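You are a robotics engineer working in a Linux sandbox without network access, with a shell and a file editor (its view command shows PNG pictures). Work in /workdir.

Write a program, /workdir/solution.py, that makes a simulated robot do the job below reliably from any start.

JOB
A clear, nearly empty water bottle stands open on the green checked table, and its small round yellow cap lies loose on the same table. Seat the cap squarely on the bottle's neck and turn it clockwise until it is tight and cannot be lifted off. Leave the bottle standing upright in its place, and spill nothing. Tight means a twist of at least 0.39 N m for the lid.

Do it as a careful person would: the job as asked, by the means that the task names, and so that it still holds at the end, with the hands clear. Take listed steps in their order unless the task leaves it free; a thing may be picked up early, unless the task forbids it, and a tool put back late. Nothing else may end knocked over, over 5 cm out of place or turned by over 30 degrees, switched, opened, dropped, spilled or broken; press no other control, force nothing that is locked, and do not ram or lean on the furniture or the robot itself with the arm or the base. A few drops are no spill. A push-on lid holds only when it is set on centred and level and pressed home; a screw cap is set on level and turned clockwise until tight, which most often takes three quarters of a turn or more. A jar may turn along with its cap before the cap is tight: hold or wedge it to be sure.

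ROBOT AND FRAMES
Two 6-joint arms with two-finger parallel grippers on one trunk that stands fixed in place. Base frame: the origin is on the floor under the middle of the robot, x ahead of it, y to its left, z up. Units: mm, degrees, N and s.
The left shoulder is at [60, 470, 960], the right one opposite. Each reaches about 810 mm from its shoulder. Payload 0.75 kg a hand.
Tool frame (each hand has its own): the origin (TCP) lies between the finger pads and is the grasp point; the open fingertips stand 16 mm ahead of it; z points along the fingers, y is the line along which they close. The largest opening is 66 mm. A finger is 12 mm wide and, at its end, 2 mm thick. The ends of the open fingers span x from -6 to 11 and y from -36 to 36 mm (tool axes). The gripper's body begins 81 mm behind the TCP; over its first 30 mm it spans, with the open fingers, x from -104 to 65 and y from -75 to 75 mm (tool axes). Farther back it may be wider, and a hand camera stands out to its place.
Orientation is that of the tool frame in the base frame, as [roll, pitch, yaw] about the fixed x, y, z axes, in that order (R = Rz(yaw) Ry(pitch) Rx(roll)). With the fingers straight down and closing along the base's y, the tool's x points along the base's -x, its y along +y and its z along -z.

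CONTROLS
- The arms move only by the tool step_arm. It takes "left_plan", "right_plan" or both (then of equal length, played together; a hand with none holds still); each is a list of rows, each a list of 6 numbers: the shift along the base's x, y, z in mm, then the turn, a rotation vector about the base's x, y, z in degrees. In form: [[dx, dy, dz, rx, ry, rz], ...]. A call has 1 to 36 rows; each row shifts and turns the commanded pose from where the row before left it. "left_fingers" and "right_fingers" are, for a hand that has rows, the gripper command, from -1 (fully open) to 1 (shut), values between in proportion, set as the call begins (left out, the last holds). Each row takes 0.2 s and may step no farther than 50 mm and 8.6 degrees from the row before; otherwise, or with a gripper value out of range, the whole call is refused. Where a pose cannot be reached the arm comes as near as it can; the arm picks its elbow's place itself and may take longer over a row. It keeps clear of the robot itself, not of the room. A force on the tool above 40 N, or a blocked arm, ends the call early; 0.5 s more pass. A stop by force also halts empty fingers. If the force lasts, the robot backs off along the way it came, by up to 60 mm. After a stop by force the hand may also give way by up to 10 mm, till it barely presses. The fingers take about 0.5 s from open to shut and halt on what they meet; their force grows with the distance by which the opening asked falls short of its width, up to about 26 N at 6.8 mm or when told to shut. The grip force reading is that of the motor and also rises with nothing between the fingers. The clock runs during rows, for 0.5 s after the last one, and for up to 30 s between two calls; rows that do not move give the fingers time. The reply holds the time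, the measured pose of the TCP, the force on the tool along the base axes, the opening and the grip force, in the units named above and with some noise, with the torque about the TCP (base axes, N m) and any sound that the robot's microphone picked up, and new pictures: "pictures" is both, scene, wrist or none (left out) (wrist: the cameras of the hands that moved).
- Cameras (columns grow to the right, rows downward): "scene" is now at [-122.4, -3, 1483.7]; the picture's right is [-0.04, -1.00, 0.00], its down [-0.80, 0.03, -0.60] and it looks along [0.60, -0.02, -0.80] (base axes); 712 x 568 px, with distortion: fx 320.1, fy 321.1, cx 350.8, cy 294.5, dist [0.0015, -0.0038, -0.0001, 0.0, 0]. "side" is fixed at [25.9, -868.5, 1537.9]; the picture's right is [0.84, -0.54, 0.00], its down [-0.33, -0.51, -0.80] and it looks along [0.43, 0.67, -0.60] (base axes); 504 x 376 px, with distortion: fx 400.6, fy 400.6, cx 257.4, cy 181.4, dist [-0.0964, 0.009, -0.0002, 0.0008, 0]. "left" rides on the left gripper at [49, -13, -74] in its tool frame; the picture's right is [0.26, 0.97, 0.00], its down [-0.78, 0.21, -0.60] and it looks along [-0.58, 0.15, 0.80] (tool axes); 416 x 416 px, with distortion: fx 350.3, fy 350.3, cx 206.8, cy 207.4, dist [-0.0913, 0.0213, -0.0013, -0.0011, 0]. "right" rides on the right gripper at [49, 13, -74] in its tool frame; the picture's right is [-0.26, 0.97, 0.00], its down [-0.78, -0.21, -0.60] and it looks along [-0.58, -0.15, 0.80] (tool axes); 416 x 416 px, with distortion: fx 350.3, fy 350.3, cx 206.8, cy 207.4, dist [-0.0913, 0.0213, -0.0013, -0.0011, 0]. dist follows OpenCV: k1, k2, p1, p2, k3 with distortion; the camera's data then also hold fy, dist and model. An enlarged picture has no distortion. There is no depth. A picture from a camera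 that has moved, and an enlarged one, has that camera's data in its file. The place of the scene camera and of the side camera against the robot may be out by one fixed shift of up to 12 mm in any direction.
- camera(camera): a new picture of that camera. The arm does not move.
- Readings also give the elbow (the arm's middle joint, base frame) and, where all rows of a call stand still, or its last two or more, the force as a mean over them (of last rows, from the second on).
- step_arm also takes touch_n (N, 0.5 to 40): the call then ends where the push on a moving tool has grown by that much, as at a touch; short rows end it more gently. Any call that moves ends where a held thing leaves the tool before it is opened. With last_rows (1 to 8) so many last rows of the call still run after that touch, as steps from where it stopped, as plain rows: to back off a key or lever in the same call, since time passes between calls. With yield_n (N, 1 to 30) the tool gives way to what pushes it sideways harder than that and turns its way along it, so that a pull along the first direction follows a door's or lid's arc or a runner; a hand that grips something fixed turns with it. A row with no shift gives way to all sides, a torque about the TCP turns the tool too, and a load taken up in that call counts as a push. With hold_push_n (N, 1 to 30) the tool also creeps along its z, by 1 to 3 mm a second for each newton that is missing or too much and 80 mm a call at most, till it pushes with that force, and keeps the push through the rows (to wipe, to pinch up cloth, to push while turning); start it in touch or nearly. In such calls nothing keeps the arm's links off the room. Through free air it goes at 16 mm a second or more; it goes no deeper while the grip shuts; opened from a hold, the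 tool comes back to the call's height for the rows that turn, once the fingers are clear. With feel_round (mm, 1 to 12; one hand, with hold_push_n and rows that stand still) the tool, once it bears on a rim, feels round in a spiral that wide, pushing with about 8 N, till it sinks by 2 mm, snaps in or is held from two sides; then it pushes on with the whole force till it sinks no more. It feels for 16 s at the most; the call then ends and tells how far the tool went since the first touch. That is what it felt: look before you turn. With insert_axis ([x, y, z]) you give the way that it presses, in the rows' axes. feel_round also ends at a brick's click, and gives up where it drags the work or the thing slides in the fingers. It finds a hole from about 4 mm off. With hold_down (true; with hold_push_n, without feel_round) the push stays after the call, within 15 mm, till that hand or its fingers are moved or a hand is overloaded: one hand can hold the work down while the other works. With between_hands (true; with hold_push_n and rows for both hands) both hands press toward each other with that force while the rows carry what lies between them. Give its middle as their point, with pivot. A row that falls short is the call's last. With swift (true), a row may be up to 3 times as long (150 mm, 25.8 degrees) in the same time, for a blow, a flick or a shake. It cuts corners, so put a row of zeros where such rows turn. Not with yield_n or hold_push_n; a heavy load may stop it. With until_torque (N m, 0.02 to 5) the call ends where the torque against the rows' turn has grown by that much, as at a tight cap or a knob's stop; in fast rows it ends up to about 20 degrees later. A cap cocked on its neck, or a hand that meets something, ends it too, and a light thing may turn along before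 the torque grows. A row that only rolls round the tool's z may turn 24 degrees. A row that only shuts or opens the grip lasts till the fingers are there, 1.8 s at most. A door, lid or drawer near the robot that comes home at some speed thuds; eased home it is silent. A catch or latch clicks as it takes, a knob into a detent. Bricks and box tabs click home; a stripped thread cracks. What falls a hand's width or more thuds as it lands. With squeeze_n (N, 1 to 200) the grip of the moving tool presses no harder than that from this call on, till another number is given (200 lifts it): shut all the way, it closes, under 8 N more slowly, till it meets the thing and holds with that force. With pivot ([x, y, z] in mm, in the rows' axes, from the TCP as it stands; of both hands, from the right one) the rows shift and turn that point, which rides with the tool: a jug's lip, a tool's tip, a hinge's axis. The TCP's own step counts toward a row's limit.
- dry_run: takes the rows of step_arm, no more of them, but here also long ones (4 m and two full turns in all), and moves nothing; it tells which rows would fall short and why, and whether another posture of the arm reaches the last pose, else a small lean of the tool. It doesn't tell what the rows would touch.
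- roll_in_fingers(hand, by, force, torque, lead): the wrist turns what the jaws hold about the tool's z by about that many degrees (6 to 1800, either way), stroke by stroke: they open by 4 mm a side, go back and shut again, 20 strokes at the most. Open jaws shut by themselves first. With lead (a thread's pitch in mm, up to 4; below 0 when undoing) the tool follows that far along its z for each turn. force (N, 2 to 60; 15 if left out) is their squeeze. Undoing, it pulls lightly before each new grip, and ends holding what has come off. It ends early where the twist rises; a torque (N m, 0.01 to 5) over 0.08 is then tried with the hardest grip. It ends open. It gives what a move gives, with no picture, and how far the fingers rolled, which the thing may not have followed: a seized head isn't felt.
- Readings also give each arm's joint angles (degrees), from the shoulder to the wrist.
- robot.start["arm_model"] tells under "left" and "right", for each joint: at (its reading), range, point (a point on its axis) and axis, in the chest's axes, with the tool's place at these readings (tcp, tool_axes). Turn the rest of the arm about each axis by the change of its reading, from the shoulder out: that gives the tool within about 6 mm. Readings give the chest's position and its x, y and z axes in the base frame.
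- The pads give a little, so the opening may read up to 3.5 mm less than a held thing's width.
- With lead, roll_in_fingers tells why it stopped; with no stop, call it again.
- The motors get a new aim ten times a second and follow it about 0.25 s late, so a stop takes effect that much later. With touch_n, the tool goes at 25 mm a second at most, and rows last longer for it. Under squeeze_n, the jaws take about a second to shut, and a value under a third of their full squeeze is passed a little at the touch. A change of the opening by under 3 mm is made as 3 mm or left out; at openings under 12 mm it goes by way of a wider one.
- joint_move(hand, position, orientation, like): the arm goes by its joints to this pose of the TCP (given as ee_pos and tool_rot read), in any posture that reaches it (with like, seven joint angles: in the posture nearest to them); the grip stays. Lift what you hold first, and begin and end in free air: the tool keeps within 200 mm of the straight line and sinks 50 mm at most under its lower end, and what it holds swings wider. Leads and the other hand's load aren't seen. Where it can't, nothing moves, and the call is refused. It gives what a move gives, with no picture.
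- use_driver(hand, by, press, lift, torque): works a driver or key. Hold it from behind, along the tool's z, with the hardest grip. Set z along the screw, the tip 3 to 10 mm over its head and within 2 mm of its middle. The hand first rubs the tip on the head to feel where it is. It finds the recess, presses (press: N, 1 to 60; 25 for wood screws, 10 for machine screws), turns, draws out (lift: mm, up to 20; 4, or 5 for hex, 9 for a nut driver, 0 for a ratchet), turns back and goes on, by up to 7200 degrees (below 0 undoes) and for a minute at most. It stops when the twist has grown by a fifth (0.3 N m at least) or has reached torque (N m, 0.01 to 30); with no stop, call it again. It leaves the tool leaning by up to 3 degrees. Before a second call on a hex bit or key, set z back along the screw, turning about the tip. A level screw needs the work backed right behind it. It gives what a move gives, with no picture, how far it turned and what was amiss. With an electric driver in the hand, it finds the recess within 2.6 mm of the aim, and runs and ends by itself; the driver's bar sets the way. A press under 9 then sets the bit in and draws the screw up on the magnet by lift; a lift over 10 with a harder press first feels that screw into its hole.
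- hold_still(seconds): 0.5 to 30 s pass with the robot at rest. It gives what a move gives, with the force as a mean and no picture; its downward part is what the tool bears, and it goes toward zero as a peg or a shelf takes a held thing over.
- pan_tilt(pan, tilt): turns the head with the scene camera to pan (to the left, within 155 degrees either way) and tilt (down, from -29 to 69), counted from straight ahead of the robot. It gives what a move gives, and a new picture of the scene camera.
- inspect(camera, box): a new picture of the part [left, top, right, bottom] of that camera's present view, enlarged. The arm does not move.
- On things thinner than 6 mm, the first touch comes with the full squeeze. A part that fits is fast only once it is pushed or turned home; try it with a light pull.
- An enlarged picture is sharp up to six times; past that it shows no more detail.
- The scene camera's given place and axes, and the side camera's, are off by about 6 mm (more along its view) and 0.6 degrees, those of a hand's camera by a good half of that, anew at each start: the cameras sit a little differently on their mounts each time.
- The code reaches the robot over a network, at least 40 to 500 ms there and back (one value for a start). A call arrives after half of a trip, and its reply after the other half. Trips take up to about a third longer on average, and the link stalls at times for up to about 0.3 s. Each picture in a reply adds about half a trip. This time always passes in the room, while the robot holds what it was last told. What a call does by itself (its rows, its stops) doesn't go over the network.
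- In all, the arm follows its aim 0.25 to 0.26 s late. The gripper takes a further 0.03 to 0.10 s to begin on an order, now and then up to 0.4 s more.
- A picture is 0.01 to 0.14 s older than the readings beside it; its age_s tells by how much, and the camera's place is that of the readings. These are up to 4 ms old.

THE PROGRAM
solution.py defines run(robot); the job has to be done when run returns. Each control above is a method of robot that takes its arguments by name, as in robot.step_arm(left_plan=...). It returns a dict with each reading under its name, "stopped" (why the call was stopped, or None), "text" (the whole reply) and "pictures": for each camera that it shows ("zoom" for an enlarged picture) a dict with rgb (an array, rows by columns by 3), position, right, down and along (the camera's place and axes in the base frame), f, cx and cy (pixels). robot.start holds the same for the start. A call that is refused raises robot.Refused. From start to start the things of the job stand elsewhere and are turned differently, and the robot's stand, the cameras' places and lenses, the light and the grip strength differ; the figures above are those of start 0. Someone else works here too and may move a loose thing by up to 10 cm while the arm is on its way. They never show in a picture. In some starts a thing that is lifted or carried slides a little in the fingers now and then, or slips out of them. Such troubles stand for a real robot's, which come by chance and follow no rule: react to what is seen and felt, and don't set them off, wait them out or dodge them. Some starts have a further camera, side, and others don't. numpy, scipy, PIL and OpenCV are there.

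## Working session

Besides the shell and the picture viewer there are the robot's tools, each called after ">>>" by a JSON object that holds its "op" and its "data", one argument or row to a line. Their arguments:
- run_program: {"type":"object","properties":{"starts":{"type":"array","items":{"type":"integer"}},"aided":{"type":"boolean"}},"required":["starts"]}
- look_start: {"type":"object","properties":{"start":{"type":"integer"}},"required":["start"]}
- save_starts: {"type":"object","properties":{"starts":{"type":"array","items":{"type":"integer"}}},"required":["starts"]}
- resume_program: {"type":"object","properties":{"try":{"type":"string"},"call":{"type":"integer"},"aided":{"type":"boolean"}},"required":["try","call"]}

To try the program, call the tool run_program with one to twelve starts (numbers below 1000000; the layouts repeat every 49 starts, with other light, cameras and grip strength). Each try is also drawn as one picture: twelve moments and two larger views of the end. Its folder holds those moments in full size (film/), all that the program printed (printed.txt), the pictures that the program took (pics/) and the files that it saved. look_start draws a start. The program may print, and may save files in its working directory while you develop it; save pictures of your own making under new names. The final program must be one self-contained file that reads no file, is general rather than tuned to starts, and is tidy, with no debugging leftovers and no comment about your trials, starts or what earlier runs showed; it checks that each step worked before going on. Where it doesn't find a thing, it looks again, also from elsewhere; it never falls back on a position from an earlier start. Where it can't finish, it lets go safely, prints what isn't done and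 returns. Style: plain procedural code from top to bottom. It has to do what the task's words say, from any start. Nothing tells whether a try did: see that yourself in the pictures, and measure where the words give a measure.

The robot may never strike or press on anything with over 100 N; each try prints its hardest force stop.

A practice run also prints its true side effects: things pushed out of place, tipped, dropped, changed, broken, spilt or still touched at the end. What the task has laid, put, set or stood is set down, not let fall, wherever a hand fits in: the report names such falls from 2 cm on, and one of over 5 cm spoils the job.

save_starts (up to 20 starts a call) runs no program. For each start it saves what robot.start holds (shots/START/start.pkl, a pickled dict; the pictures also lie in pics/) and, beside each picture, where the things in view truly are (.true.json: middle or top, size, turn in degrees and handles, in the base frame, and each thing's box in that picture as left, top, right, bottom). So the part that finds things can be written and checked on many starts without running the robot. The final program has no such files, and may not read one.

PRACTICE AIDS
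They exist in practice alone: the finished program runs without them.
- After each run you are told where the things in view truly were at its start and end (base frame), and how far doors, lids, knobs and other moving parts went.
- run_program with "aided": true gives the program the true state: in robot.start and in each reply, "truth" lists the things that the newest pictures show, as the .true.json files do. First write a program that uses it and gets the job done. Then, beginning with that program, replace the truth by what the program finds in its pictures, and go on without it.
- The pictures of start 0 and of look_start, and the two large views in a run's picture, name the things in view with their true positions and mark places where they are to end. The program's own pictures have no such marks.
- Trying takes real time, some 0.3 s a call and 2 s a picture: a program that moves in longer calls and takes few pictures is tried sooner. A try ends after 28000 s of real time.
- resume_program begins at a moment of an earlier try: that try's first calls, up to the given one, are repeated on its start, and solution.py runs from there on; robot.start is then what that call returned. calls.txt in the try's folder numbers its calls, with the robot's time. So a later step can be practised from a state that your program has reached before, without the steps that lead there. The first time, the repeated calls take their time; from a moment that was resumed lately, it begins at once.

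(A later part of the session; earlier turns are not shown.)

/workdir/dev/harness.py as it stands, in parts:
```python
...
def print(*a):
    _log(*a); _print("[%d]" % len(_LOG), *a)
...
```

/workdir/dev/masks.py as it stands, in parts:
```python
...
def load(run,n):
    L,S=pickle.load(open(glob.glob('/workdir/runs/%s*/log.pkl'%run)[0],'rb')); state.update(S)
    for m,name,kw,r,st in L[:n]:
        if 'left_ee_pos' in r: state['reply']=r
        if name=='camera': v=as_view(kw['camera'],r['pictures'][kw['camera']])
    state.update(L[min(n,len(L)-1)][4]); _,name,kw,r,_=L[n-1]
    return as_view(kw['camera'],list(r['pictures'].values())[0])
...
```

>>> {"op": "run_program", "data": {
  "starts": [33,34,35,37,38,39,41,42,43,44,45,46],
  "aided": true
}}

```text
start 33: the program ran to its end; ended at 293 s after 235 calls; force stops 0; side effects: none; picture: runs/034_start33/film.png
truly, at the start (base frame, mm): water bottle middle [472.0, -129.0, 856.0], turned -28.0 degrees; lid middle [500.0, 100.0, 756.0], turned -90.0 degrees
truly, at the end (base frame, mm): water bottle middle [474.0, -129.0, 856.0], turned -29.0 degrees; lid middle [474.0, -129.0, 960.0], turned 49.0 degrees
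truly, parts that move: pen button slides from 0 (shut) to 5 (open) mm: -0 at the start, -0 to -0 on the way, -0 at the end; printer power button slides from 0 (shut) to 2 (open) mm: -0 at the start, -0 to -0 on the way, -0 at the end; printer test button slides from 0 (shut) to 2 (open) mm: -0 at the start, -0 to -0 on the way, -0 at the end; printer feed button slides from 0 (shut) to 2 (open) mm: -0 at the start, -0 to -0 on the way, -0 at the end; printer lid turns from 0 (shut) to 112 (open) degrees: 0.3 at the start, 0.3 to 0.3 on the way, 0.3 at the end; lid release button slides from 0 (shut) to 3 (open) mm: -0 at the start, -0 to -0 on the way, -0 at the end; dispenser roller turns from 0 (shut) to 360 (open) degrees: 0 at the start, 0 to 0 on the way, 0 at the end; dispenser roller turns from 0 (shut) to 360 (open) degrees: 0 at the start, 0 to 0 on the way, 0 at the end
[159] The cap is tight, with 0.52 N m.
[233] The bottle stands in its place, within 4 mm.

start 34: the program ran to its end; ended at 406 s after 320 calls; force stops 0; side effects: none; picture: runs/034_start34/film.png
truly, at the start (base frame, mm): water bottle middle [338.0, -91.0, 856.0], turned 15.0 degrees; lid middle [400.0, 50.0, 756.0], turned -90.0 degrees; pen button middle [487.0, -167.0, 755.0], slid to -0.0 (shut 0.0, open 5.0); ballpoint pen middle [554.0, -148.0, 755.0], turned -73.0 degrees; printer power button middle [655.0, -74.0, 796.0], slid to -0.0 (shut 0.0, open 2.0); printer test button middle [651.0, -55.0, 796.0], slid to -0.0 (shut 0.0, open 2.0); full paper roll middle [618.0, 83.0, 778.0], turned 60.0 degrees; printer feed button middle [648.0, -37.0, 796.0], slid to -0.0 (shut 0.0, open 2.0)
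truly, at the end (base frame, mm): water bottle middle [336.0, -95.0, 856.0], turned 17.0 degrees; lid middle [336.0, -95.0, 960.0], turned 81.0 degrees; notebook leaf middle [604.0, -422.0, 750.0], its own corners [[511.0, -357.0, 750.0], [511.0, -487.0, 750.0], [696.0, -487.0, 752.0], [696.0, -357.0, 752.0]], 100% lying open; packing tape roll middle [577.0, 452.0, 776.0], turned -38.0 degrees; pen button middle [487.0, -167.0, 755.0], slid to -0.0 (shut 0.0, open 5.0); tape dispenser middle [609.0, 433.0, 783.0], turned -38.0 degrees; packing tape roll middle [594.0, 321.0, 776.0], turned -34.0 degrees; ballpoint pen middle [554.0, -148.0, 755.0], turned -73.0 degrees
truly, parts that move: pen button slides from 0 (shut) to 5 (open) mm: -0 at the start, -0 to -0 on the way, -0 at the end; printer power button slides from 0 (shut) to 2 (open) mm: -0 at the start, -0 to -0 on the way, -0 at the end; printer test button slides from 0 (shut) to 2 (open) mm: -0 at the start, -0 to -0 on the way, -0 at the end; printer feed button slides from 0 (shut) to 2 (open) mm: -0 at the start, -0 to -0 on the way, -0 at the end; dispenser roller turns from 0 (shut) to 360 (open) degrees: 0 at the start, 0 to 0 on the way, 0 at the end; printer lid turns from 0 (shut) to 112 (open) degrees: 0.3 at the start, 0.3 to 0.3 on the way, 0.3 at the end; lid release button slides from 0 (shut) to 3 (open) mm: -0 at the start, -0 to -0 on the way, -0 at the end; dispenser roller turns from 0 (shut) to 360 (open) degrees: 0 at the start, 0 to 0 on the way, 0 at the end
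[244] The cap is tight, with 0.54 N m.
[318] The bottle stands in its place, within 4 mm.

start 35: the program ran to its end; ended at 485 s after 282 calls; force stops 0; side effects: none; picture: runs/034_start35/film.png
truly, at the start (base frame, mm): water bottle middle [410.0, -83.0, 856.0], turned -172.0 degrees; lid middle [500.0, 100.0, 756.0], turned -90.0 degrees; pen button middle [587.0, -117.0, 755.0], slid to -0.0 (shut 0.0, open 5.0)
truly, at the end (base frame, mm): water bottle middle [416.0, -78.0, 856.0], turned -174.0 degrees; lid middle [416.0, -78.0, 960.0], turned 57.0 degrees
truly, parts that move: pen button slides from 0 (shut) to 5 (open) mm: -0 at the start, -0 to -0 on the way, -0 at the end; printer lid turns from 0 (shut) to 112 (open) degrees: 0.3 at the start, 0.3 to 0.3 on the way, 0.3 at the end; printer power button slides from 0 (shut) to 2 (open) mm: -0 at the start, -0 to -0 on the way, -0 at the end; printer test button slides from 0 (shut) to 2 (open) mm: -0 at the start, -0 to -0 on the way, -0 at the end; printer feed button slides from 0 (shut) to 2 (open) mm: -0 at the start, -0 to -0 on the way, -0 at the end; lid release button slides from 0 (shut) to 3 (open) mm: -0 at the start, -0 to -0 on the way, -0 at the end; dispenser roller turns from 0 (shut) to 360 (open) degrees: 0 at the start, 0 to 0 on the way, 0 at the end; dispenser roller turns from 0 (shut) to 360 (open) degrees: 0 at the start, 0 to 0 on the way, 0 at the end
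[209] The cap is tight, with 0.53 N m.
[280] The bottle stands in its place, within 7 mm.

start 37: the program ran to its end; ended at 327 s after 266 calls; force stops 0; side effects: none; picture: runs/034_start37/film.png
truly, at the start (base frame, mm): water bottle middle [456.0, -174.0, 856.0], turned 132.0 degrees; lid middle [450.0, 50.0, 756.0], turned -90.0 degrees; ballpoint pen middle [604.0, -148.0, 755.0], turned -73.0 degrees
truly, at the end (base frame, mm): water bottle middle [456.0, -174.0, 856.0], turned 131.0 degrees; lid middle [456.0, -174.0, 960.0], turned 49.0 degrees; notebook leaf middle [654.0, -422.0, 750.0], its own corners [[561.0, -357.0, 750.0], [561.0, -487.0, 750.0], [746.0, -487.0, 752.0], [746.0, -357.0, 752.0]], 100% lying open; pen button middle [537.0, -167.0, 755.0], slid to -0.0 (shut 0.0, open 5.0); packing tape roll middle [627.0, 452.0, 776.0], turned -38.0 degrees
truly, parts that move: printer power button slides from 0 (shut) to 2 (open) mm: -0 at the start, -0 to -0 on the way, -0 at the end; pen button slides from 0 (shut) to 5 (open) mm: -0 at the start, -0 to -0 on the way, -0 at the end; printer lid turns from 0 (shut) to 112 (open) degrees: 0.3 at the start, 0.3 to 0.3 on the way, 0.3 at the end; lid release button slides from 0 (shut) to 3 (open) mm: -0 at the start, -0 to -0 on the way, -0 at the end; printer feed button slides from 0 (shut) to 2 (open) mm: -0 at the start, -0 to -0 on the way, -0 at the end; printer test button slides from 0 (shut) to 2 (open) mm: -0 at the start, -0 to -0 on the way, -0 at the end; dispenser roller turns from 0 (shut) to 360 (open) degrees: 0 at the start, 0 to 0 on the way, 0 at the end; dispenser roller turns from 0 (shut) to 360 (open) degrees: 0 at the start, 0 to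 0 on the way, 0 at the end
[182] The cap is tight, with 0.59 N m.
[264] The bottle stands in its place, within 1 mm.

start 38: the program ran to its end; ended at 404 s after 332 calls; force stops 0; side effects: none; picture: runs/034_start38/film.png
truly, at the start (base frame, mm): water bottle middle [376.0, -64.0, 856.0], turned -131.0 degrees; lid middle [450.0, 50.0, 756.0], turned -90.0 degrees; pen button middle [537.0, -167.0, 755.0], slid to -0.0 (shut 0.0, open 5.0); ballpoint pen middle [604.0, -148.0, 755.0], turned -73.0 degrees
truly, at the end (base frame, mm): water bottle middle [376.0, -60.0, 856.0], turned -144.0 degrees; lid middle [376.0, -60.0, 960.0], turned 59.0 degrees; notebook leaf middle [654.0, -422.0, 750.0], its own corners [[561.0, -357.0, 750.0], [561.0, -487.0, 750.0], [746.0, -487.0, 752.0], [746.0, -357.0, 752.0]], 100% lying open; pen button middle [537.0, -167.0, 755.0], slid to -0.0 (shut 0.0, open 5.0); packing tape roll middle [627.0, 452.0, 776.0], turned -38.0 degrees
truly, parts that move: pen button slides from 0 (shut) to 5 (open) mm: -0 at the start, -0 to -0 on the way, -0 at the end; printer power button slides from 0 (shut) to 2 (open) mm: -0 at the start, -0 to -0 on the way, -0 at the end; printer test button slides from 0 (shut) to 2 (open) mm: -0 at the start, -0 to -0 on the way, -0 at the end; printer feed button slides from 0 (shut) to 2 (open) mm: -0 at the start, -0 to -0 on the way, -0 at the end; lid release button slides from 0 (shut) to 3 (open) mm: -0 at the start, -0 to -0 on the way, -0 at the end; printer lid turns from 0 (shut) to 112 (open) degrees: 0.3 at the start, 0.3 to 0.3 on the way, 0.3 at the end; dispenser roller turns from 0 (shut) to 360 (open) degrees: 0 at the start, 0 to 0 on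 the way, 0 at the end; dispenser roller turns from 0 (shut) to 360 (open) degrees: 0 at the start, 0 to 0 on the way, 0 at the end
[42] Gripping the bottle again: the bottle has slid in the fingers
[120] Gripping the bottle again: the bottle has slid in the fingers
[261] The cap is tight, with 0.56 N m.
[330] The bottle stands in its place, within 5 mm.

start 39: the program ran to its end; ended at 413 s after 283 calls; force stops 0; side effects: none; picture: runs/034_start39/film.png
truly, at the start (base frame, mm): water bottle middle [391.0, 28.0, 856.0], turned 131.0 degrees; lid middle [450.0, 150.0, 756.0], turned -90.0 degrees; pen button middle [537.0, -67.0, 755.0], slid to -0.0 (shut 0.0, open 5.0); ballpoint pen middle [604.0, -48.0, 755.0], turned -73.0 degrees
truly, at the end (base frame, mm): water bottle middle [389.0, 31.0, 856.0], turned 131.0 degrees; lid middle [389.0, 31.0, 960.0], turned 44.0 degrees; notebook leaf middle [654.0, -322.0, 750.0], its own corners [[561.0, -257.0, 750.0], [561.0, -387.0, 750.0], [746.0, -387.0, 752.0], [746.0, -257.0, 752.0]], 100% lying open
truly, parts that move: pen button slides from 0 (shut) to 5 (open) mm: -0 at the start, -0 to -0 on the way, -0 at the end; printer power button slides from 0 (shut) to 2 (open) mm: -0 at the start, -0 to -0 on the way, -0 at the end; printer test button slides from 0 (shut) to 2 (open) mm: -0 at the start, -0 to -0 on the way, -0 at the end; printer feed button slides from 0 (shut) to 2 (open) mm: -0 at the start, -0 to -0 on the way, -0 at the end; printer lid turns from 0 (shut) to 112 (open) degrees: 0.3 at the start, 0.3 to 0.3 on the way, 0.3 at the end; lid release button slides from 0 (shut) to 3 (open) mm: -0 at the start, -0 to -0 on the way, -0 at the end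; dispenser roller turns from 0 (shut) to 360 (open) degrees: 0 at the start, 0 to 0 on the way, 0 at the end; dispenser roller turns from 0 (shut) to 360 (open) degrees: 0 at the start, 0 to 0 on the way, 0 at the end
[220] The cap is tight, with 0.60 N m.
[281] The bottle stands in its place, within 5 mm.

start 41: the program ran to its end; ended at 287 s after 226 calls; force stops 0; side effects: none; picture: runs/034_start41/film.png
truly, at the start (base frame, mm): water bottle middle [406.0, -107.0, 856.0], turned 62.0 degrees; lid middle [450.0, 150.0, 756.0], turned -90.0 degrees; ballpoint pen middle [604.0, -48.0, 755.0], turned -73.0 degrees
truly, at the end (base frame, mm): water bottle middle [409.0, -111.0, 856.0], turned 63.0 degrees; lid middle [409.0, -111.0, 960.0], turned 59.0 degrees; notebook leaf middle [654.0, -321.0, 750.0], its own corners [[562.0, -257.0, 750.0], [562.0, -387.0, 750.0], [746.0, -386.0, 752.0], [746.0, -256.0, 752.0]], 100% lying open
truly, parts that move: pen button slides from 0 (shut) to 5 (open) mm: -0 at the start, -0 to -0 on the way, -0 at the end; printer power button slides from 0 (shut) to 2 (open) mm: -0 at the start, -0 to -0 on the way, -0 at the end; printer test button slides from 0 (shut) to 2 (open) mm: -0 at the start, -0 to -0 on the way, -0 at the end; printer feed button slides from 0 (shut) to 2 (open) mm: -0 at the start, -0 to -0 on the way, -0 at the end; printer lid turns from 0 (shut) to 112 (open) degrees: 0.3 at the start, 0.3 to 0.3 on the way, 0.3 at the end; lid release button slides from 0 (shut) to 3 (open) mm: -0 at the start, -0 to -0 on the way, -0 at the end; dispenser roller turns from 0 (shut) to 360 (open) degrees: 0 at the start, 0 to 0 on the way, 0 at the end; dispenser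 roller turns from 0 (shut) to 360 (open) degrees: 0 at the start, 0 to 0 on the way, 0 at the end
[157] The cap is tight, with 0.57 N m.
[224] The bottle stands in its place, within 4 mm.

start 42: the program ran to its end; ended at 387 s after 286 calls; force stops 0; side effects: none; picture: runs/034_start42/film.png
truly, at the start (base frame, mm): water bottle middle [476.0, -34.0, 856.0], turned 165.0 degrees; lid middle [450.0, 100.0, 756.0], turned -90.0 degrees; pen button middle [537.0, -117.0, 755.0], slid to -0.0 (shut 0.0, open 5.0); ballpoint pen middle [604.0, -98.0, 755.0], turned -73.0 degrees
truly, at the end (base frame, mm): water bottle middle [479.0, -32.0, 856.0], turned 165.0 degrees; lid middle [479.0, -32.0, 960.0], turned 50.0 degrees; notebook leaf middle [654.0, -371.0, 750.0], its own corners [[562.0, -307.0, 750.0], [562.0, -437.0, 750.0], [746.0, -436.0, 752.0], [746.0, -306.0, 752.0]], 100% lying open
truly, parts that move: pen button slides from 0 (shut) to 5 (open) mm: -0 at the start, -0 to -0 on the way, -0 at the end; printer power button slides from 0 (shut) to 2 (open) mm: -0 at the start, -0 to -0 on the way, -0 at the end; printer test button slides from 0 (shut) to 2 (open) mm: -0 at the start, -0 to -0 on the way, -0 at the end; printer feed button slides from 0 (shut) to 2 (open) mm: -0 at the start, -0 to -0 on the way, -0 at the end; printer lid turns from 0 (shut) to 112 (open) degrees: 0.3 at the start, 0.3 to 0.3 on the way, 0.3 at the end; lid release button slides from 0 (shut) to 3 (open) mm: -0 at the start, -0 to -0 on the way, -0 at the end; dispenser roller turns from 0 (shut) to 360 (open) degrees: 0 at the start, 0 to 0 on the way, 0 at the end; dispenser roller turns from 0 (shut) to 360 (open) degrees: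 0 at the start, 0 to 0 on the way, 0 at the end
[217] The cap is tight, with 0.56 N m.
[284] The bottle stands in its place, within 4 mm.

start 43: the program ran to its end; ended at 564 s after 407 calls; force stops 0; side effects: none; picture: runs/034_start43/film.png
truly, at the start (base frame, mm): water bottle middle [385.0, -64.0, 856.0], turned 132.0 degrees; lid middle [450.0, 50.0, 756.0], turned -90.0 degrees; pen button middle [537.0, -167.0, 755.0], slid to -0.0 (shut 0.0, open 5.0); ballpoint pen middle [604.0, -148.0, 755.0], turned -73.0 degrees
truly, at the end (base frame, mm): water bottle middle [389.0, -61.0, 856.0], turned 130.0 degrees; lid middle [389.0, -61.0, 960.0], turned 68.0 degrees; notebook leaf middle [654.0, -422.0, 750.0], its own corners [[561.0, -357.0, 750.0], [561.0, -487.0, 750.0], [746.0, -487.0, 752.0], [746.0, -357.0, 752.0]], 100% lying open; pen button middle [537.0, -167.0, 755.0], slid to -0.0 (shut 0.0, open 5.0); packing tape roll middle [627.0, 452.0, 776.0], turned -38.0 degrees
truly, parts that move: pen button slides from 0 (shut) to 5 (open) mm: -0 at the start, -0 to -0 on the way, -0 at the end; printer power button slides from 0 (shut) to 2 (open) mm: -0 at the start, -0 to -0 on the way, -0 at the end; printer test button slides from 0 (shut) to 2 (open) mm: -0 at the start, -0 to -0 on the way, -0 at the end; printer feed button slides from 0 (shut) to 2 (open) mm: -0 at the start, -0 to -0 on the way, -0 at the end; lid release button slides from 0 (shut) to 3 (open) mm: -0 at the start, -0 to -0 on the way, -0 at the end; printer lid turns from 0 (shut) to 112 (open) degrees: 0.3 at the start, 0.3 to 0.3 on the way, 0.3 at the end; dispenser roller turns from 0 (shut) to 360 (open) degrees: 0 at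 the start, 0 to 0 on the way, 0 at the end; dispenser roller turns from 0 (shut) to 360 (open) degrees: 0 at the start, 0 to 0 on the way, 0 at the end
[40] Gripping the bottle again: the bottle has slid in the fingers
[126] Gripping the bottle again: the bottle has slid in the fingers
[272] The cap is tight, with 0.54 N m.
[298] Gripping the bottle again: the bottle has slid in the fingers
[317] Gripping the bottle again: the bottle has slid in the fingers
[341] Gripping the bottle again: the bottle has slid in the fingers
[405] The bottle stands in its place, within 6 mm.

start 44: the program ran to its end; ended at 377 s after 305 calls; force stops 0; side effects: none; picture: runs/034_start44/film.png
truly, at the start (base frame, mm): water bottle middle [455.0, -99.0, 856.0], turned -135.0 degrees; lid middle [500.0, 100.0, 756.0], turned -90.0 degrees; pen button middle [587.0, -117.0, 755.0], slid to -0.0 (shut 0.0, open 5.0)
truly, at the end (base frame, mm): water bottle middle [456.0, -98.0, 856.0], turned -139.0 degrees; lid middle [456.0, -98.0, 960.0], turned 43.0 degrees
truly, parts that move: pen button slides from 0 (shut) to 5 (open) mm: -0 at the start, -0 to -0 on the way, -0 at the end; printer power button slides from 0 (shut) to 2 (open) mm: -0 at the start, -0 to -0 on the way, -0 at the end; printer test button slides from 0 (shut) to 2 (open) mm: -0 at the start, -0 to -0 on the way, -0 at the end; printer feed button slides from 0 (shut) to 2 (open) mm: -0 at the start, -0 to -0 on the way, -0 at the end; lid release button slides from 0 (shut) to 3 (open) mm: -0 at the start, -0 to -0 on the way, -0 at the end; printer lid turns from 0 (shut) to 112 (open) degrees: 0.3 at the start, 0.3 to 0.3 on the way, 0.3 at the end; dispenser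 roller turns from 0 (shut) to 360 (open) degrees: 0 at the start, 0 to 0 on the way, 0 at the end; dispenser roller turns from 0 (shut) to 360 (open) degrees: 0 at the start, 0 to 0 on the way, 0 at the end
[41] Gripping the bottle again: the bottle has slid in the fingers
[231] The cap is tight, with 0.60 N m.
[303] The bottle stands in its place, within 2 mm.

start 45: the program ran to its end; ended at 362 s after 307 calls; force stops 0; side effects: none; picture: runs/034_start45/film.png
truly, at the start (base frame, mm): water bottle middle [528.0, -1.0, 856.0], turned 175.0 degrees; lid middle [450.0, 100.0, 756.0], turned -90.0 degrees; pen button middle [537.0, -117.0, 755.0], slid to -0.0 (shut 0.0, open 5.0)
truly, at the end (base frame, mm): water bottle middle [526.0, -2.0, 856.0], turned 176.0 degrees; notebook leaf middle [654.0, -372.0, 750.0], its own corners [[561.0, -307.0, 750.0], [561.0, -437.0, 750.0], [746.0, -437.0, 752.0], [746.0, -307.0, 752.0]], 100% lying open; lid middle [526.0, -2.0, 960.0], turned 53.0 degrees
truly, parts that move: pen button slides from 0 (shut) to 5 (open) mm: -0 at the start, -0 to -0 on the way, -0 at the end; printer power button slides from 0 (shut) to 2 (open) mm: -0 at the start, -0 to -0 on the way, -0 at the end; printer test button slides from 0 (shut) to 2 (open) mm: -0 at the start, -0 to -0 on the way, -0 at the end; printer feed button slides from 0 (shut) to 2 (open) mm: -0 at the start, -0 to -0 on the way, -0 at the end; printer lid turns from 0 (shut) to 112 (open) degrees: 0.3 at the start, 0.3 to 0.3 on the way, 0.3 at the end; lid release button slides from 0 (shut) to 3 (open) mm: -0 at the start, -0 to -0 on the way, -0 at the end; dispenser roller turns from 0 (shut) to 360 (open) degrees: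 0 at the start, 0 to 0 on the way, 0 at the end; dispenser roller turns from 0 (shut) to 360 (open) degrees: 0 at the start, 0 to 0 on the way, 0 at the end
[237] The cap is tight, with 0.56 N m.
[305] The bottle stands in its place, within 2 mm.

start 46: the program ran to its end; ended at 449 s after 291 calls; force stops 0; side effects: none; picture: runs/034_start46/film.png
truly, at the start (base frame, mm): water bottle middle [353.0, -103.0, 856.0], turned 37.0 degrees; lid middle [450.0, 100.0, 756.0], turned -90.0 degrees; pen button middle [537.0, -117.0, 755.0], slid to -0.0 (shut 0.0, open 5.0)
truly, at the end (base frame, mm): water bottle middle [362.0, -99.0, 856.0], turned 40.0 degrees; lid middle [362.0, -99.0, 960.0], turned 66.0 degrees; notebook leaf middle [654.0, -371.0, 750.0], its own corners [[562.0, -307.0, 750.0], [562.0, -437.0, 750.0], [746.0, -436.0, 752.0], [746.0, -306.0, 752.0]], 100% lying open
truly, parts that move: pen button slides from 0 (shut) to 5 (open) mm: -0 at the start, -0 to -0 on the way, -0 at the end; printer power button slides from 0 (shut) to 2 (open) mm: -0 at the start, -0 to -0 on the way, -0 at the end; printer test button slides from 0 (shut) to 2 (open) mm: -0 at the start, -0 to -0 on the way, -0 at the end; printer feed button slides from 0 (shut) to 2 (open) mm: -0 at the start, -0 to -0 on the way, -0 at the end; lid release button slides from 0 (shut) to 3 (open) mm: -0 at the start, -0 to -0 on the way, -0 at the end; printer lid turns from 0 (shut) to 112 (open) degrees: 0.3 at the start, 0.3 to 0.3 on the way, 0.3 at the end; dispenser roller turns from 0 (shut) to 360 (open) degrees: 0 at the start, 0 to 0 on the way, 0 at the end; dispenser roller turns from 0 (shut) to 360 (open) degrees: 0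 at the start, 0 to 0 on the way, 0 at the end
[56] Gripping the bottle again: the bottle has slid in the fingers
[79] Gripping the bottle again: the bottle has slid in the fingers
[216] The cap is tight, with 0.54 N m.
[289] The bottle stands in its place, within 11 mm.
```

```bash
cd /workdir && python3 dev/sum.py 034 | cut -c1-400; python3 dev/ends.py 034 | cut -c1-200
```

```text
034_start33 grip [32.7, 32.7] skew [  4. -28.] tilt 2 lift 31.0  
    (-0.9,0.6,30,t1,s0.7) (-0.4,1.2,26,t0,s0.7) S-0.1 T55 T110 T165 T220 T257 -.09 .46 .46 .58 P12/12/0
034_start34 grip [31.6, 31.5] skew [-13.  -6.] tilt 3 lift 36.0  
    (-2.3,3.9,29,t1,s0.7) (-2.3,3.2,25,t0,s0.8) (-0.4,2.4,25,t0,s0.7) (-1.0,2.7,26,t0,s0.8) (0.2,0.9,23,t0,s0.8) S6.1 S6.1 S6.1 (1.4,1.7,24,t1,s0.8) (-0.5,0.4,23,t1,s0.8) (-0.0,1.4,25,t1,s0.8) S-0.6 T56 T110 T165 T220 T254 -.05 .4 .45 .51 .58 P11/11/0
034_start35 grip [33.7, 33.7] skew [-9. -6.] tilt 3 lift 39.0  
    (-4.8,1.6,27,t1,s1.0) (-1.3,1.3,24,t1,s0.9) (-0.5,1.9,26,t0,s1.0) (-0.7,-0.1,24,t1,s1.0) (-0.1,0.5,25,t1,s1.0) S-0.2 T55 T110 T165 T220 T254 .15 .37 .49 .57 P12/12/0
034_start37 grip [29.8, 29.8] skew [-0. 11.] tilt 3 lift 37.0  
    (0.4,-0.6,30,t0,s0.8) (0.1,-0.6,26,t1,s0.8) (0.6,0.2,24,t0,s0.8) (-0.8,1.4,25,t0,s0.8) S1.4 T55 T110 T165 T220 T263 -.05 .41 .47 .51 .55 .62 P14/14/-0
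034_start38 grip [33.6, 34.2] skew [-26.  13.] tilt 3 lift 35.0  
    (-1.7,2.6,30,t1,s0.8) (-1.8,2.6,25,t1,s0.8) (-0.9,1.6,26,t1,s0.9) (-0.8,1.4,22,t1,s0.8) (-0.8,1.2,26,t1,s0.8) S1.4 T55 T110 T164 T220 T259 .1 .41 .42 .43 .56 .57 P12/11/-0
034_start39 grip [34.0, 33.7] skew [-12.  -2.] tilt 2 lift 35.0  
    (-4.3,1.1,31,t2,s0.7) (-4.0,1.5,26,t1,s0.9) (-1.3,1.1,25,t1,s0.8) (-1.0,1.7,25,t1,s0.7) (-0.1,1.6,24,t2,s0.7) S0.7 T55 T110 T164 T220 T259 .19 .44 .51 .55 .64 P13/13/0
034_start41 grip [33.7, 33.6] skew [ 7. -6.] tilt 2 lift 36.0  
    (-0.4,1.5,29,t0,s0.7) (-0.7,1.0,25,t0,s0.8) S-0.1 T55 T110 T165 T221 T254 -.02 .41 .48 .54 .59 P13/13/0
034_start42 grip [33.7, 33.6] skew [-39.   5.] tilt 2 lift 34.0  
    (-2.3,0.9,26,t-0,s0.9) (-1.3,1.4,26,t-0,s0.9) (-1.1,1.8,27,t-0,s0.9) (0.3,1.1,24,t-0,s0.9) S0.9 T55 T110 T165 T220 T257 -.05 .45 .53 .49 .48 .52 .6 P12/13/0
034_start43 grip [33.7, 33.7] skew [-14.   8.] tilt 3 lift 38.0  
    (-7.3,1.2,34,t-8,s0.5) (-1.3,3.1,25,t1,s1.0) (-1.0,1.3,24,t1,s1.0) (-0.5,1.7,24,t1,s0.9) (-0.2,0.5,26,t1,s0.9) S-0.2 T55 T110 T164 T219 T256 -.04 .44 .48 .5 .57 P12/12/0
034_start44 grip [33.7, 33.9] skew [-1.  8.] tilt 5 lift 38.0  
    (-0.5,1.9,29,t-0,s0.7) (-1.2,1.6,25,t-0,s0.7) (-0.3,1.5,24,t-0,s0.7) S0.9 T55 T110 T165 T220 T258 -.02 .47 .48 .56 .64 P13/13/0
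034_start45 grip [30.9, 30.6] skew [-7. -1.] tilt 3 lift 38.0  
    (1.2,3.6,26,t1,s0.7) (0.6,0.7,27,t1,s0.7) (-0.0,1.4,24,t0,s0.7) S-0.3 T55 T110 T165 T220 T255 .03 .41 .48 .52 .53 .59 P12/12/-0
034_start46 grip [33.6, 33.8] skew [3. 4.] tilt 3 lift 36.0  
    (-1.8,1.9,29,t0,s0.8) (-1.7,2.2,26,t1,s0.8) (-1.4,1.4,23,t1,s0.8) (0.4,0.8,25,t1,s0.8) (-1.1,0.5,25,t-0,s0.8) (-0.4,1.7,23,t0,s0.8) S1.2 T55 T110 T165 T220 T263 -.05 .49 .58 P13/12/0
034_start33 shift [2. 0. 0.] yaw -1.0 calls 235 clock 293  
034_start34 shift [-2. -4.  0.] yaw 2.0 calls 320 clock 406  
034_start35 shift [6. 5. 0.] yaw -2.0 calls 282 clock 485  
034_start37 shift [0. 0. 0.] yaw -1.0 calls 266 clock 327  
034_start38 shift [0. 4. 0.] yaw -13.0 calls 332 clock 404  
034_start39 shift [-2.  3.  0.] yaw 0.0 calls 283 clock 412  
034_start41 shift [ 3. -4.  0.] yaw 1.0 calls 226 clock 287  
034_start42 shift [3. 2. 0.] yaw 0.0 calls 286 clock 386  
034_start43 shift [4. 3. 0.] yaw -2.0 calls 407 clock 564  
034_start44 shift [1. 1. 0.] yaw -4.0 calls 305 clock 377  
034_start45 shift [-2. -1.  0.] yaw 1.0 calls 307 clock 362  
034_start46 shift [9. 4. 0.] yaw 3.0 calls 291 clock 448  
```

```bash
cd /workdir && cat dev/tight.py; python3 dev/tight.py 034 | cut -c1-330 | head -40
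```

```text
import pickle,sys,glob,numpy as np
for f in sorted(sum([glob.glob('/workdir/runs/%s*/log.pkl'%a) for a in sys.argv[1:]],[])):
    L,S=pickle.load(open(f,'rb')); on=False; out=[]
    for n,name,kw,r,st in L:
        if 'until_torque' in kw and r['stopped']: on=True
        if on and name=='step_arm':
            t={x['name']:x for x in r.get('truth') or []}
            if 'left_fingers' in kw and kw['left_fingers']<-0.9: on=False
            b=t.get('water bottle',{}).get('yaw',0); l=t.get('lid',{}).get('yaw',0)
            out.append('%d:q%.0f M%.2f/%.2f b%d rel%d Ro%.0f Rz%.0f'%(n,r['left_joint angles'][6],r['left_moment'][2],r['right_moment'][2],b,(l-b)%360,r['right_opening'],r['right_ee_pos'][2]))
    print(f.split('/')[-2]); print('  '+' | '.join(out))
034_start33
  152:q-51 M-0.54/0.34 b-30 rel83 Ro54 Rz901 | 153:q-51 M-0.02/0.06 b-30 rel83 Ro54 Rz901 | 154:q-52 M0.53/-0.31 b-30 rel82 Ro54 Rz901 | 155:q-54 M0.54/-0.40 b-30 rel80 Ro54 Rz901 | 156:q-56 M0.68/-0.54 b-30 rel78 Ro54 Rz901 | 157:q-56 M0.20/-0.27 b-30 rel78 Ro54 Rz901 | 158:q-56 M0.29/-0.33 b-30 rel78 Ro54 Rz914 | 159:q-56 M0.1
034_start34
  236:q-42 M-0.44/0.24 b-4 rel71 Ro47 Rz906 | 237:q-42 M0.04/-0.05 b-4 rel71 Ro47 Rz906 | 238:q-44 M0.50/-0.35 b-4 rel70 Ro47 Rz906 | 239:q-46 M0.52/-0.44 b-5 rel68 Ro47 Rz907 | 240:q-48 M0.59/-0.57 b-4 rel65 Ro47 Rz907 | 241:q-51 M0.67/-0.49 b-5 rel64 Ro47 Rz907 | 242:q-50 M0.15/-0.30 b-5 rel64 Ro47 Rz907 | 243:q-50 M0.25/-0.31
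034_start35
  202:q-45 M-0.33/0.12 b-179 rel236 Ro48 Rz912 | 203:q-46 M0.24/-0.10 b-179 rel236 Ro48 Rz912 | 204:q-47 M0.47/-0.33 b-179 rel234 Ro48 Rz912 | 205:q-49 M0.60/-0.38 b-179 rel232 Ro48 Rz912 | 206:q-51 M0.68/-0.44 b-179 rel230 Ro48 Rz912 | 207:q-51 M0.21/-0.26 b-179 rel230 Ro48 Rz912 | 208:q-51 M0.28/-0.26 b-179 rel230 Ro48 Rz924 |
034_start37
  173:q-57 M-0.49/0.27 b131 rel283 Ro48 Rz910 | 174:q-58 M0.03/0.00 b131 rel283 Ro48 Rz910 | 175:q-58 M0.49/-0.28 b131 rel282 Ro48 Rz910 | 176:q-61 M0.55/-0.38 b130 rel281 Ro48 Rz911 | 177:q-63 M0.60/-0.46 b130 rel280 Ro48 Rz911 | 178:q-65 M0.65/-0.51 b130 rel279 Ro48 Rz911 | 179:q-68 M0.70/-0.54 b130 rel277 Ro48 Rz911 | 180:q-6
034_start38
  252:q-53 M-0.38/0.12 b-149 rel208 Ro45 Rz908 | 253:q-53 M0.17/-0.13 b-149 rel207 Ro45 Rz908 | 254:q-54 M0.48/-0.35 b-150 rel207 Ro45 Rz909 | 255:q-57 M0.49/-0.42 b-151 rel206 Ro44 Rz909 | 256:q-59 M0.50/-0.40 b-153 rel206 Ro44 Rz910 | 257:q-62 M0.63/-0.46 b-153 rel204 Ro44 Rz910 | 258:q-64 M0.64/-0.56 b-153 rel202 Ro44 Rz910 |
034_start39
  212:q-50 M-0.31/0.13 b130 rel281 Ro53 Rz903 | 213:q-50 M0.23/-0.24 b130 rel280 Ro53 Rz904 | 214:q-52 M0.50/-0.43 b130 rel279 Ro53 Rz904 | 215:q-54 M0.57/-0.51 b130 rel277 Ro53 Rz904 | 216:q-56 M0.63/-0.52 b130 rel275 Ro53 Rz904 | 217:q-58 M0.69/-0.58 b130 rel273 Ro53 Rz904 | 218:q-58 M0.45/-0.48 b130 rel273 Ro53 Rz904 | 219:q-
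034_start41
  149:q-48 M-0.43/0.24 b52 rel3 Ro56 Rz900 | 150:q-49 M0.05/-0.03 b52 rel3 Ro56 Rz901 | 151:q-50 M0.48/-0.36 b52 rel2 Ro56 Rz901 | 152:q-52 M0.57/-0.41 b52 rel0 Ro56 Rz901 | 153:q-54 M0.63/-0.46 b52 rel358 Ro56 Rz901 | 154:q-56 M0.68/-0.55 b52 rel356 Ro55 Rz901 | 155:q-56 M0.32/-0.42 b52 rel356 Ro55 Rz901 | 156:q-56 M0.28/-0.35 
034_start42
  207:q-53 M-0.53/0.29 b165 rel250 Ro48 Rz900 | 208:q-53 M0.04/0.04 b165 rel250 Ro48 Rz900 | 209:q-54 M0.54/-0.23 b165 rel249 Ro48 Rz900 | 210:q-56 M0.62/-0.49 b165 rel247 Ro48 Rz900 | 211:q-59 M0.58/-0.45 b165 rel246 Ro48 Rz900 | 212:q-61 M0.57/-0.48 b164 rel247 Ro48 Rz900 | 213:q-64 M0.61/-0.53 b164 rel246 Ro48 Rz900 | 214:q-6
034_start43
  264:q-48 M-0.52/0.24 b118 rel302 Ro55 Rz888 | 265:q-49 M0.05/0.06 b118 rel302 Ro55 Rz888 | 266:q-50 M0.53/-0.29 b118 rel301 Ro55 Rz888 | 267:q-52 M0.57/-0.39 b118 rel300 Ro55 Rz888 | 268:q-54 M0.59/-0.44 b118 rel298 Ro55 Rz888 | 269:q-57 M0.66/-0.49 b118 rel297 Ro55 Rz888 | 270:q-57 M0.23/-0.25 b118 rel297 Ro55 Rz888 | 271:q-5
034_start44
  223:q-56 M-0.46/0.22 b-138 rel189 Ro47 Rz908 | 224:q-56 M0.05/-0.05 b-138 rel189 Ro47 Rz908 | 225:q-57 M0.55/-0.35 b-138 rel188 Ro47 Rz908 | 226:q-59 M0.57/-0.45 b-138 rel186 Ro47 Rz908 | 227:q-62 M0.65/-0.41 b-138 rel183 Ro47 Rz908 | 228:q-64 M0.75/-0.55 b-138 rel182 Ro47 Rz908 | 229:q-64 M0.32/-0.32 b-138 rel182 Ro47 Rz909 |
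034_start45
  228:q-51 M-0.42/0.21 b175 rel245 Ro54 Rz897 | 229:q-51 M0.06/0.02 b175 rel245 Ro54 Rz897 | 230:q-53 M0.47/-0.18 b175 rel244 Ro54 Rz897 | 231:q-55 M0.52/-0.31 b175 rel241 Ro54 Rz897 | 232:q-57 M0.58/-0.33 b175 rel240 Ro54 Rz897 | 233:q-60 M0.60/-0.42 b175 rel238 Ro54 Rz897 | 234:q-62 M0.62/-0.54 b175 rel237 Ro54 Rz898 | 235:q-6
034_start46
  210:q-58 M-0.49/0.24 b19 rel29 Ro47 Rz908 | 211:q-58 M0.00/-0.01 b19 rel29 Ro47 Rz908 | 212:q-59 M0.54/-0.33 b19 rel28 Ro47 Rz908 | 213:q-60 M0.63/-0.43 b19 rel26 Ro47 Rz908 | 214:q-60 M0.21/-0.26 b19 rel27 Ro47 Rz908 | 215:q-60 M0.22/-0.33 b20 rel26 Ro47 Rz921 | 216:q-61 M0.07/-0.06 b19 rel27 Ro47 Rz911 | 217:q-61 M0.01/-0.06
```

```bash
cd /workdir && python3 - <<'E'
import json,glob
T={}
for f in glob.glob('shots/0/pics/*.true.json')+glob.glob('shots/0/*.true.json'):
    j=json.load(open(f)); j=j if isinstance(j,list) else j.get('things',j)
    for t in j: T[(t['name'],tuple(t.get('centre') or t.get('middle') or t.get('top') or []))]=t
for k,t in sorted(T.items()): print(k,t.get('size'),t.get('yaw'))
E
```

```text
('lid', (500.0, 100.0, 756.0)) [32.0, 32.0, 13.0] -90.0
('water bottle', (586.0, 13.0, 856.0)) [64.0, 64.0, 213.0] -172.0
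```

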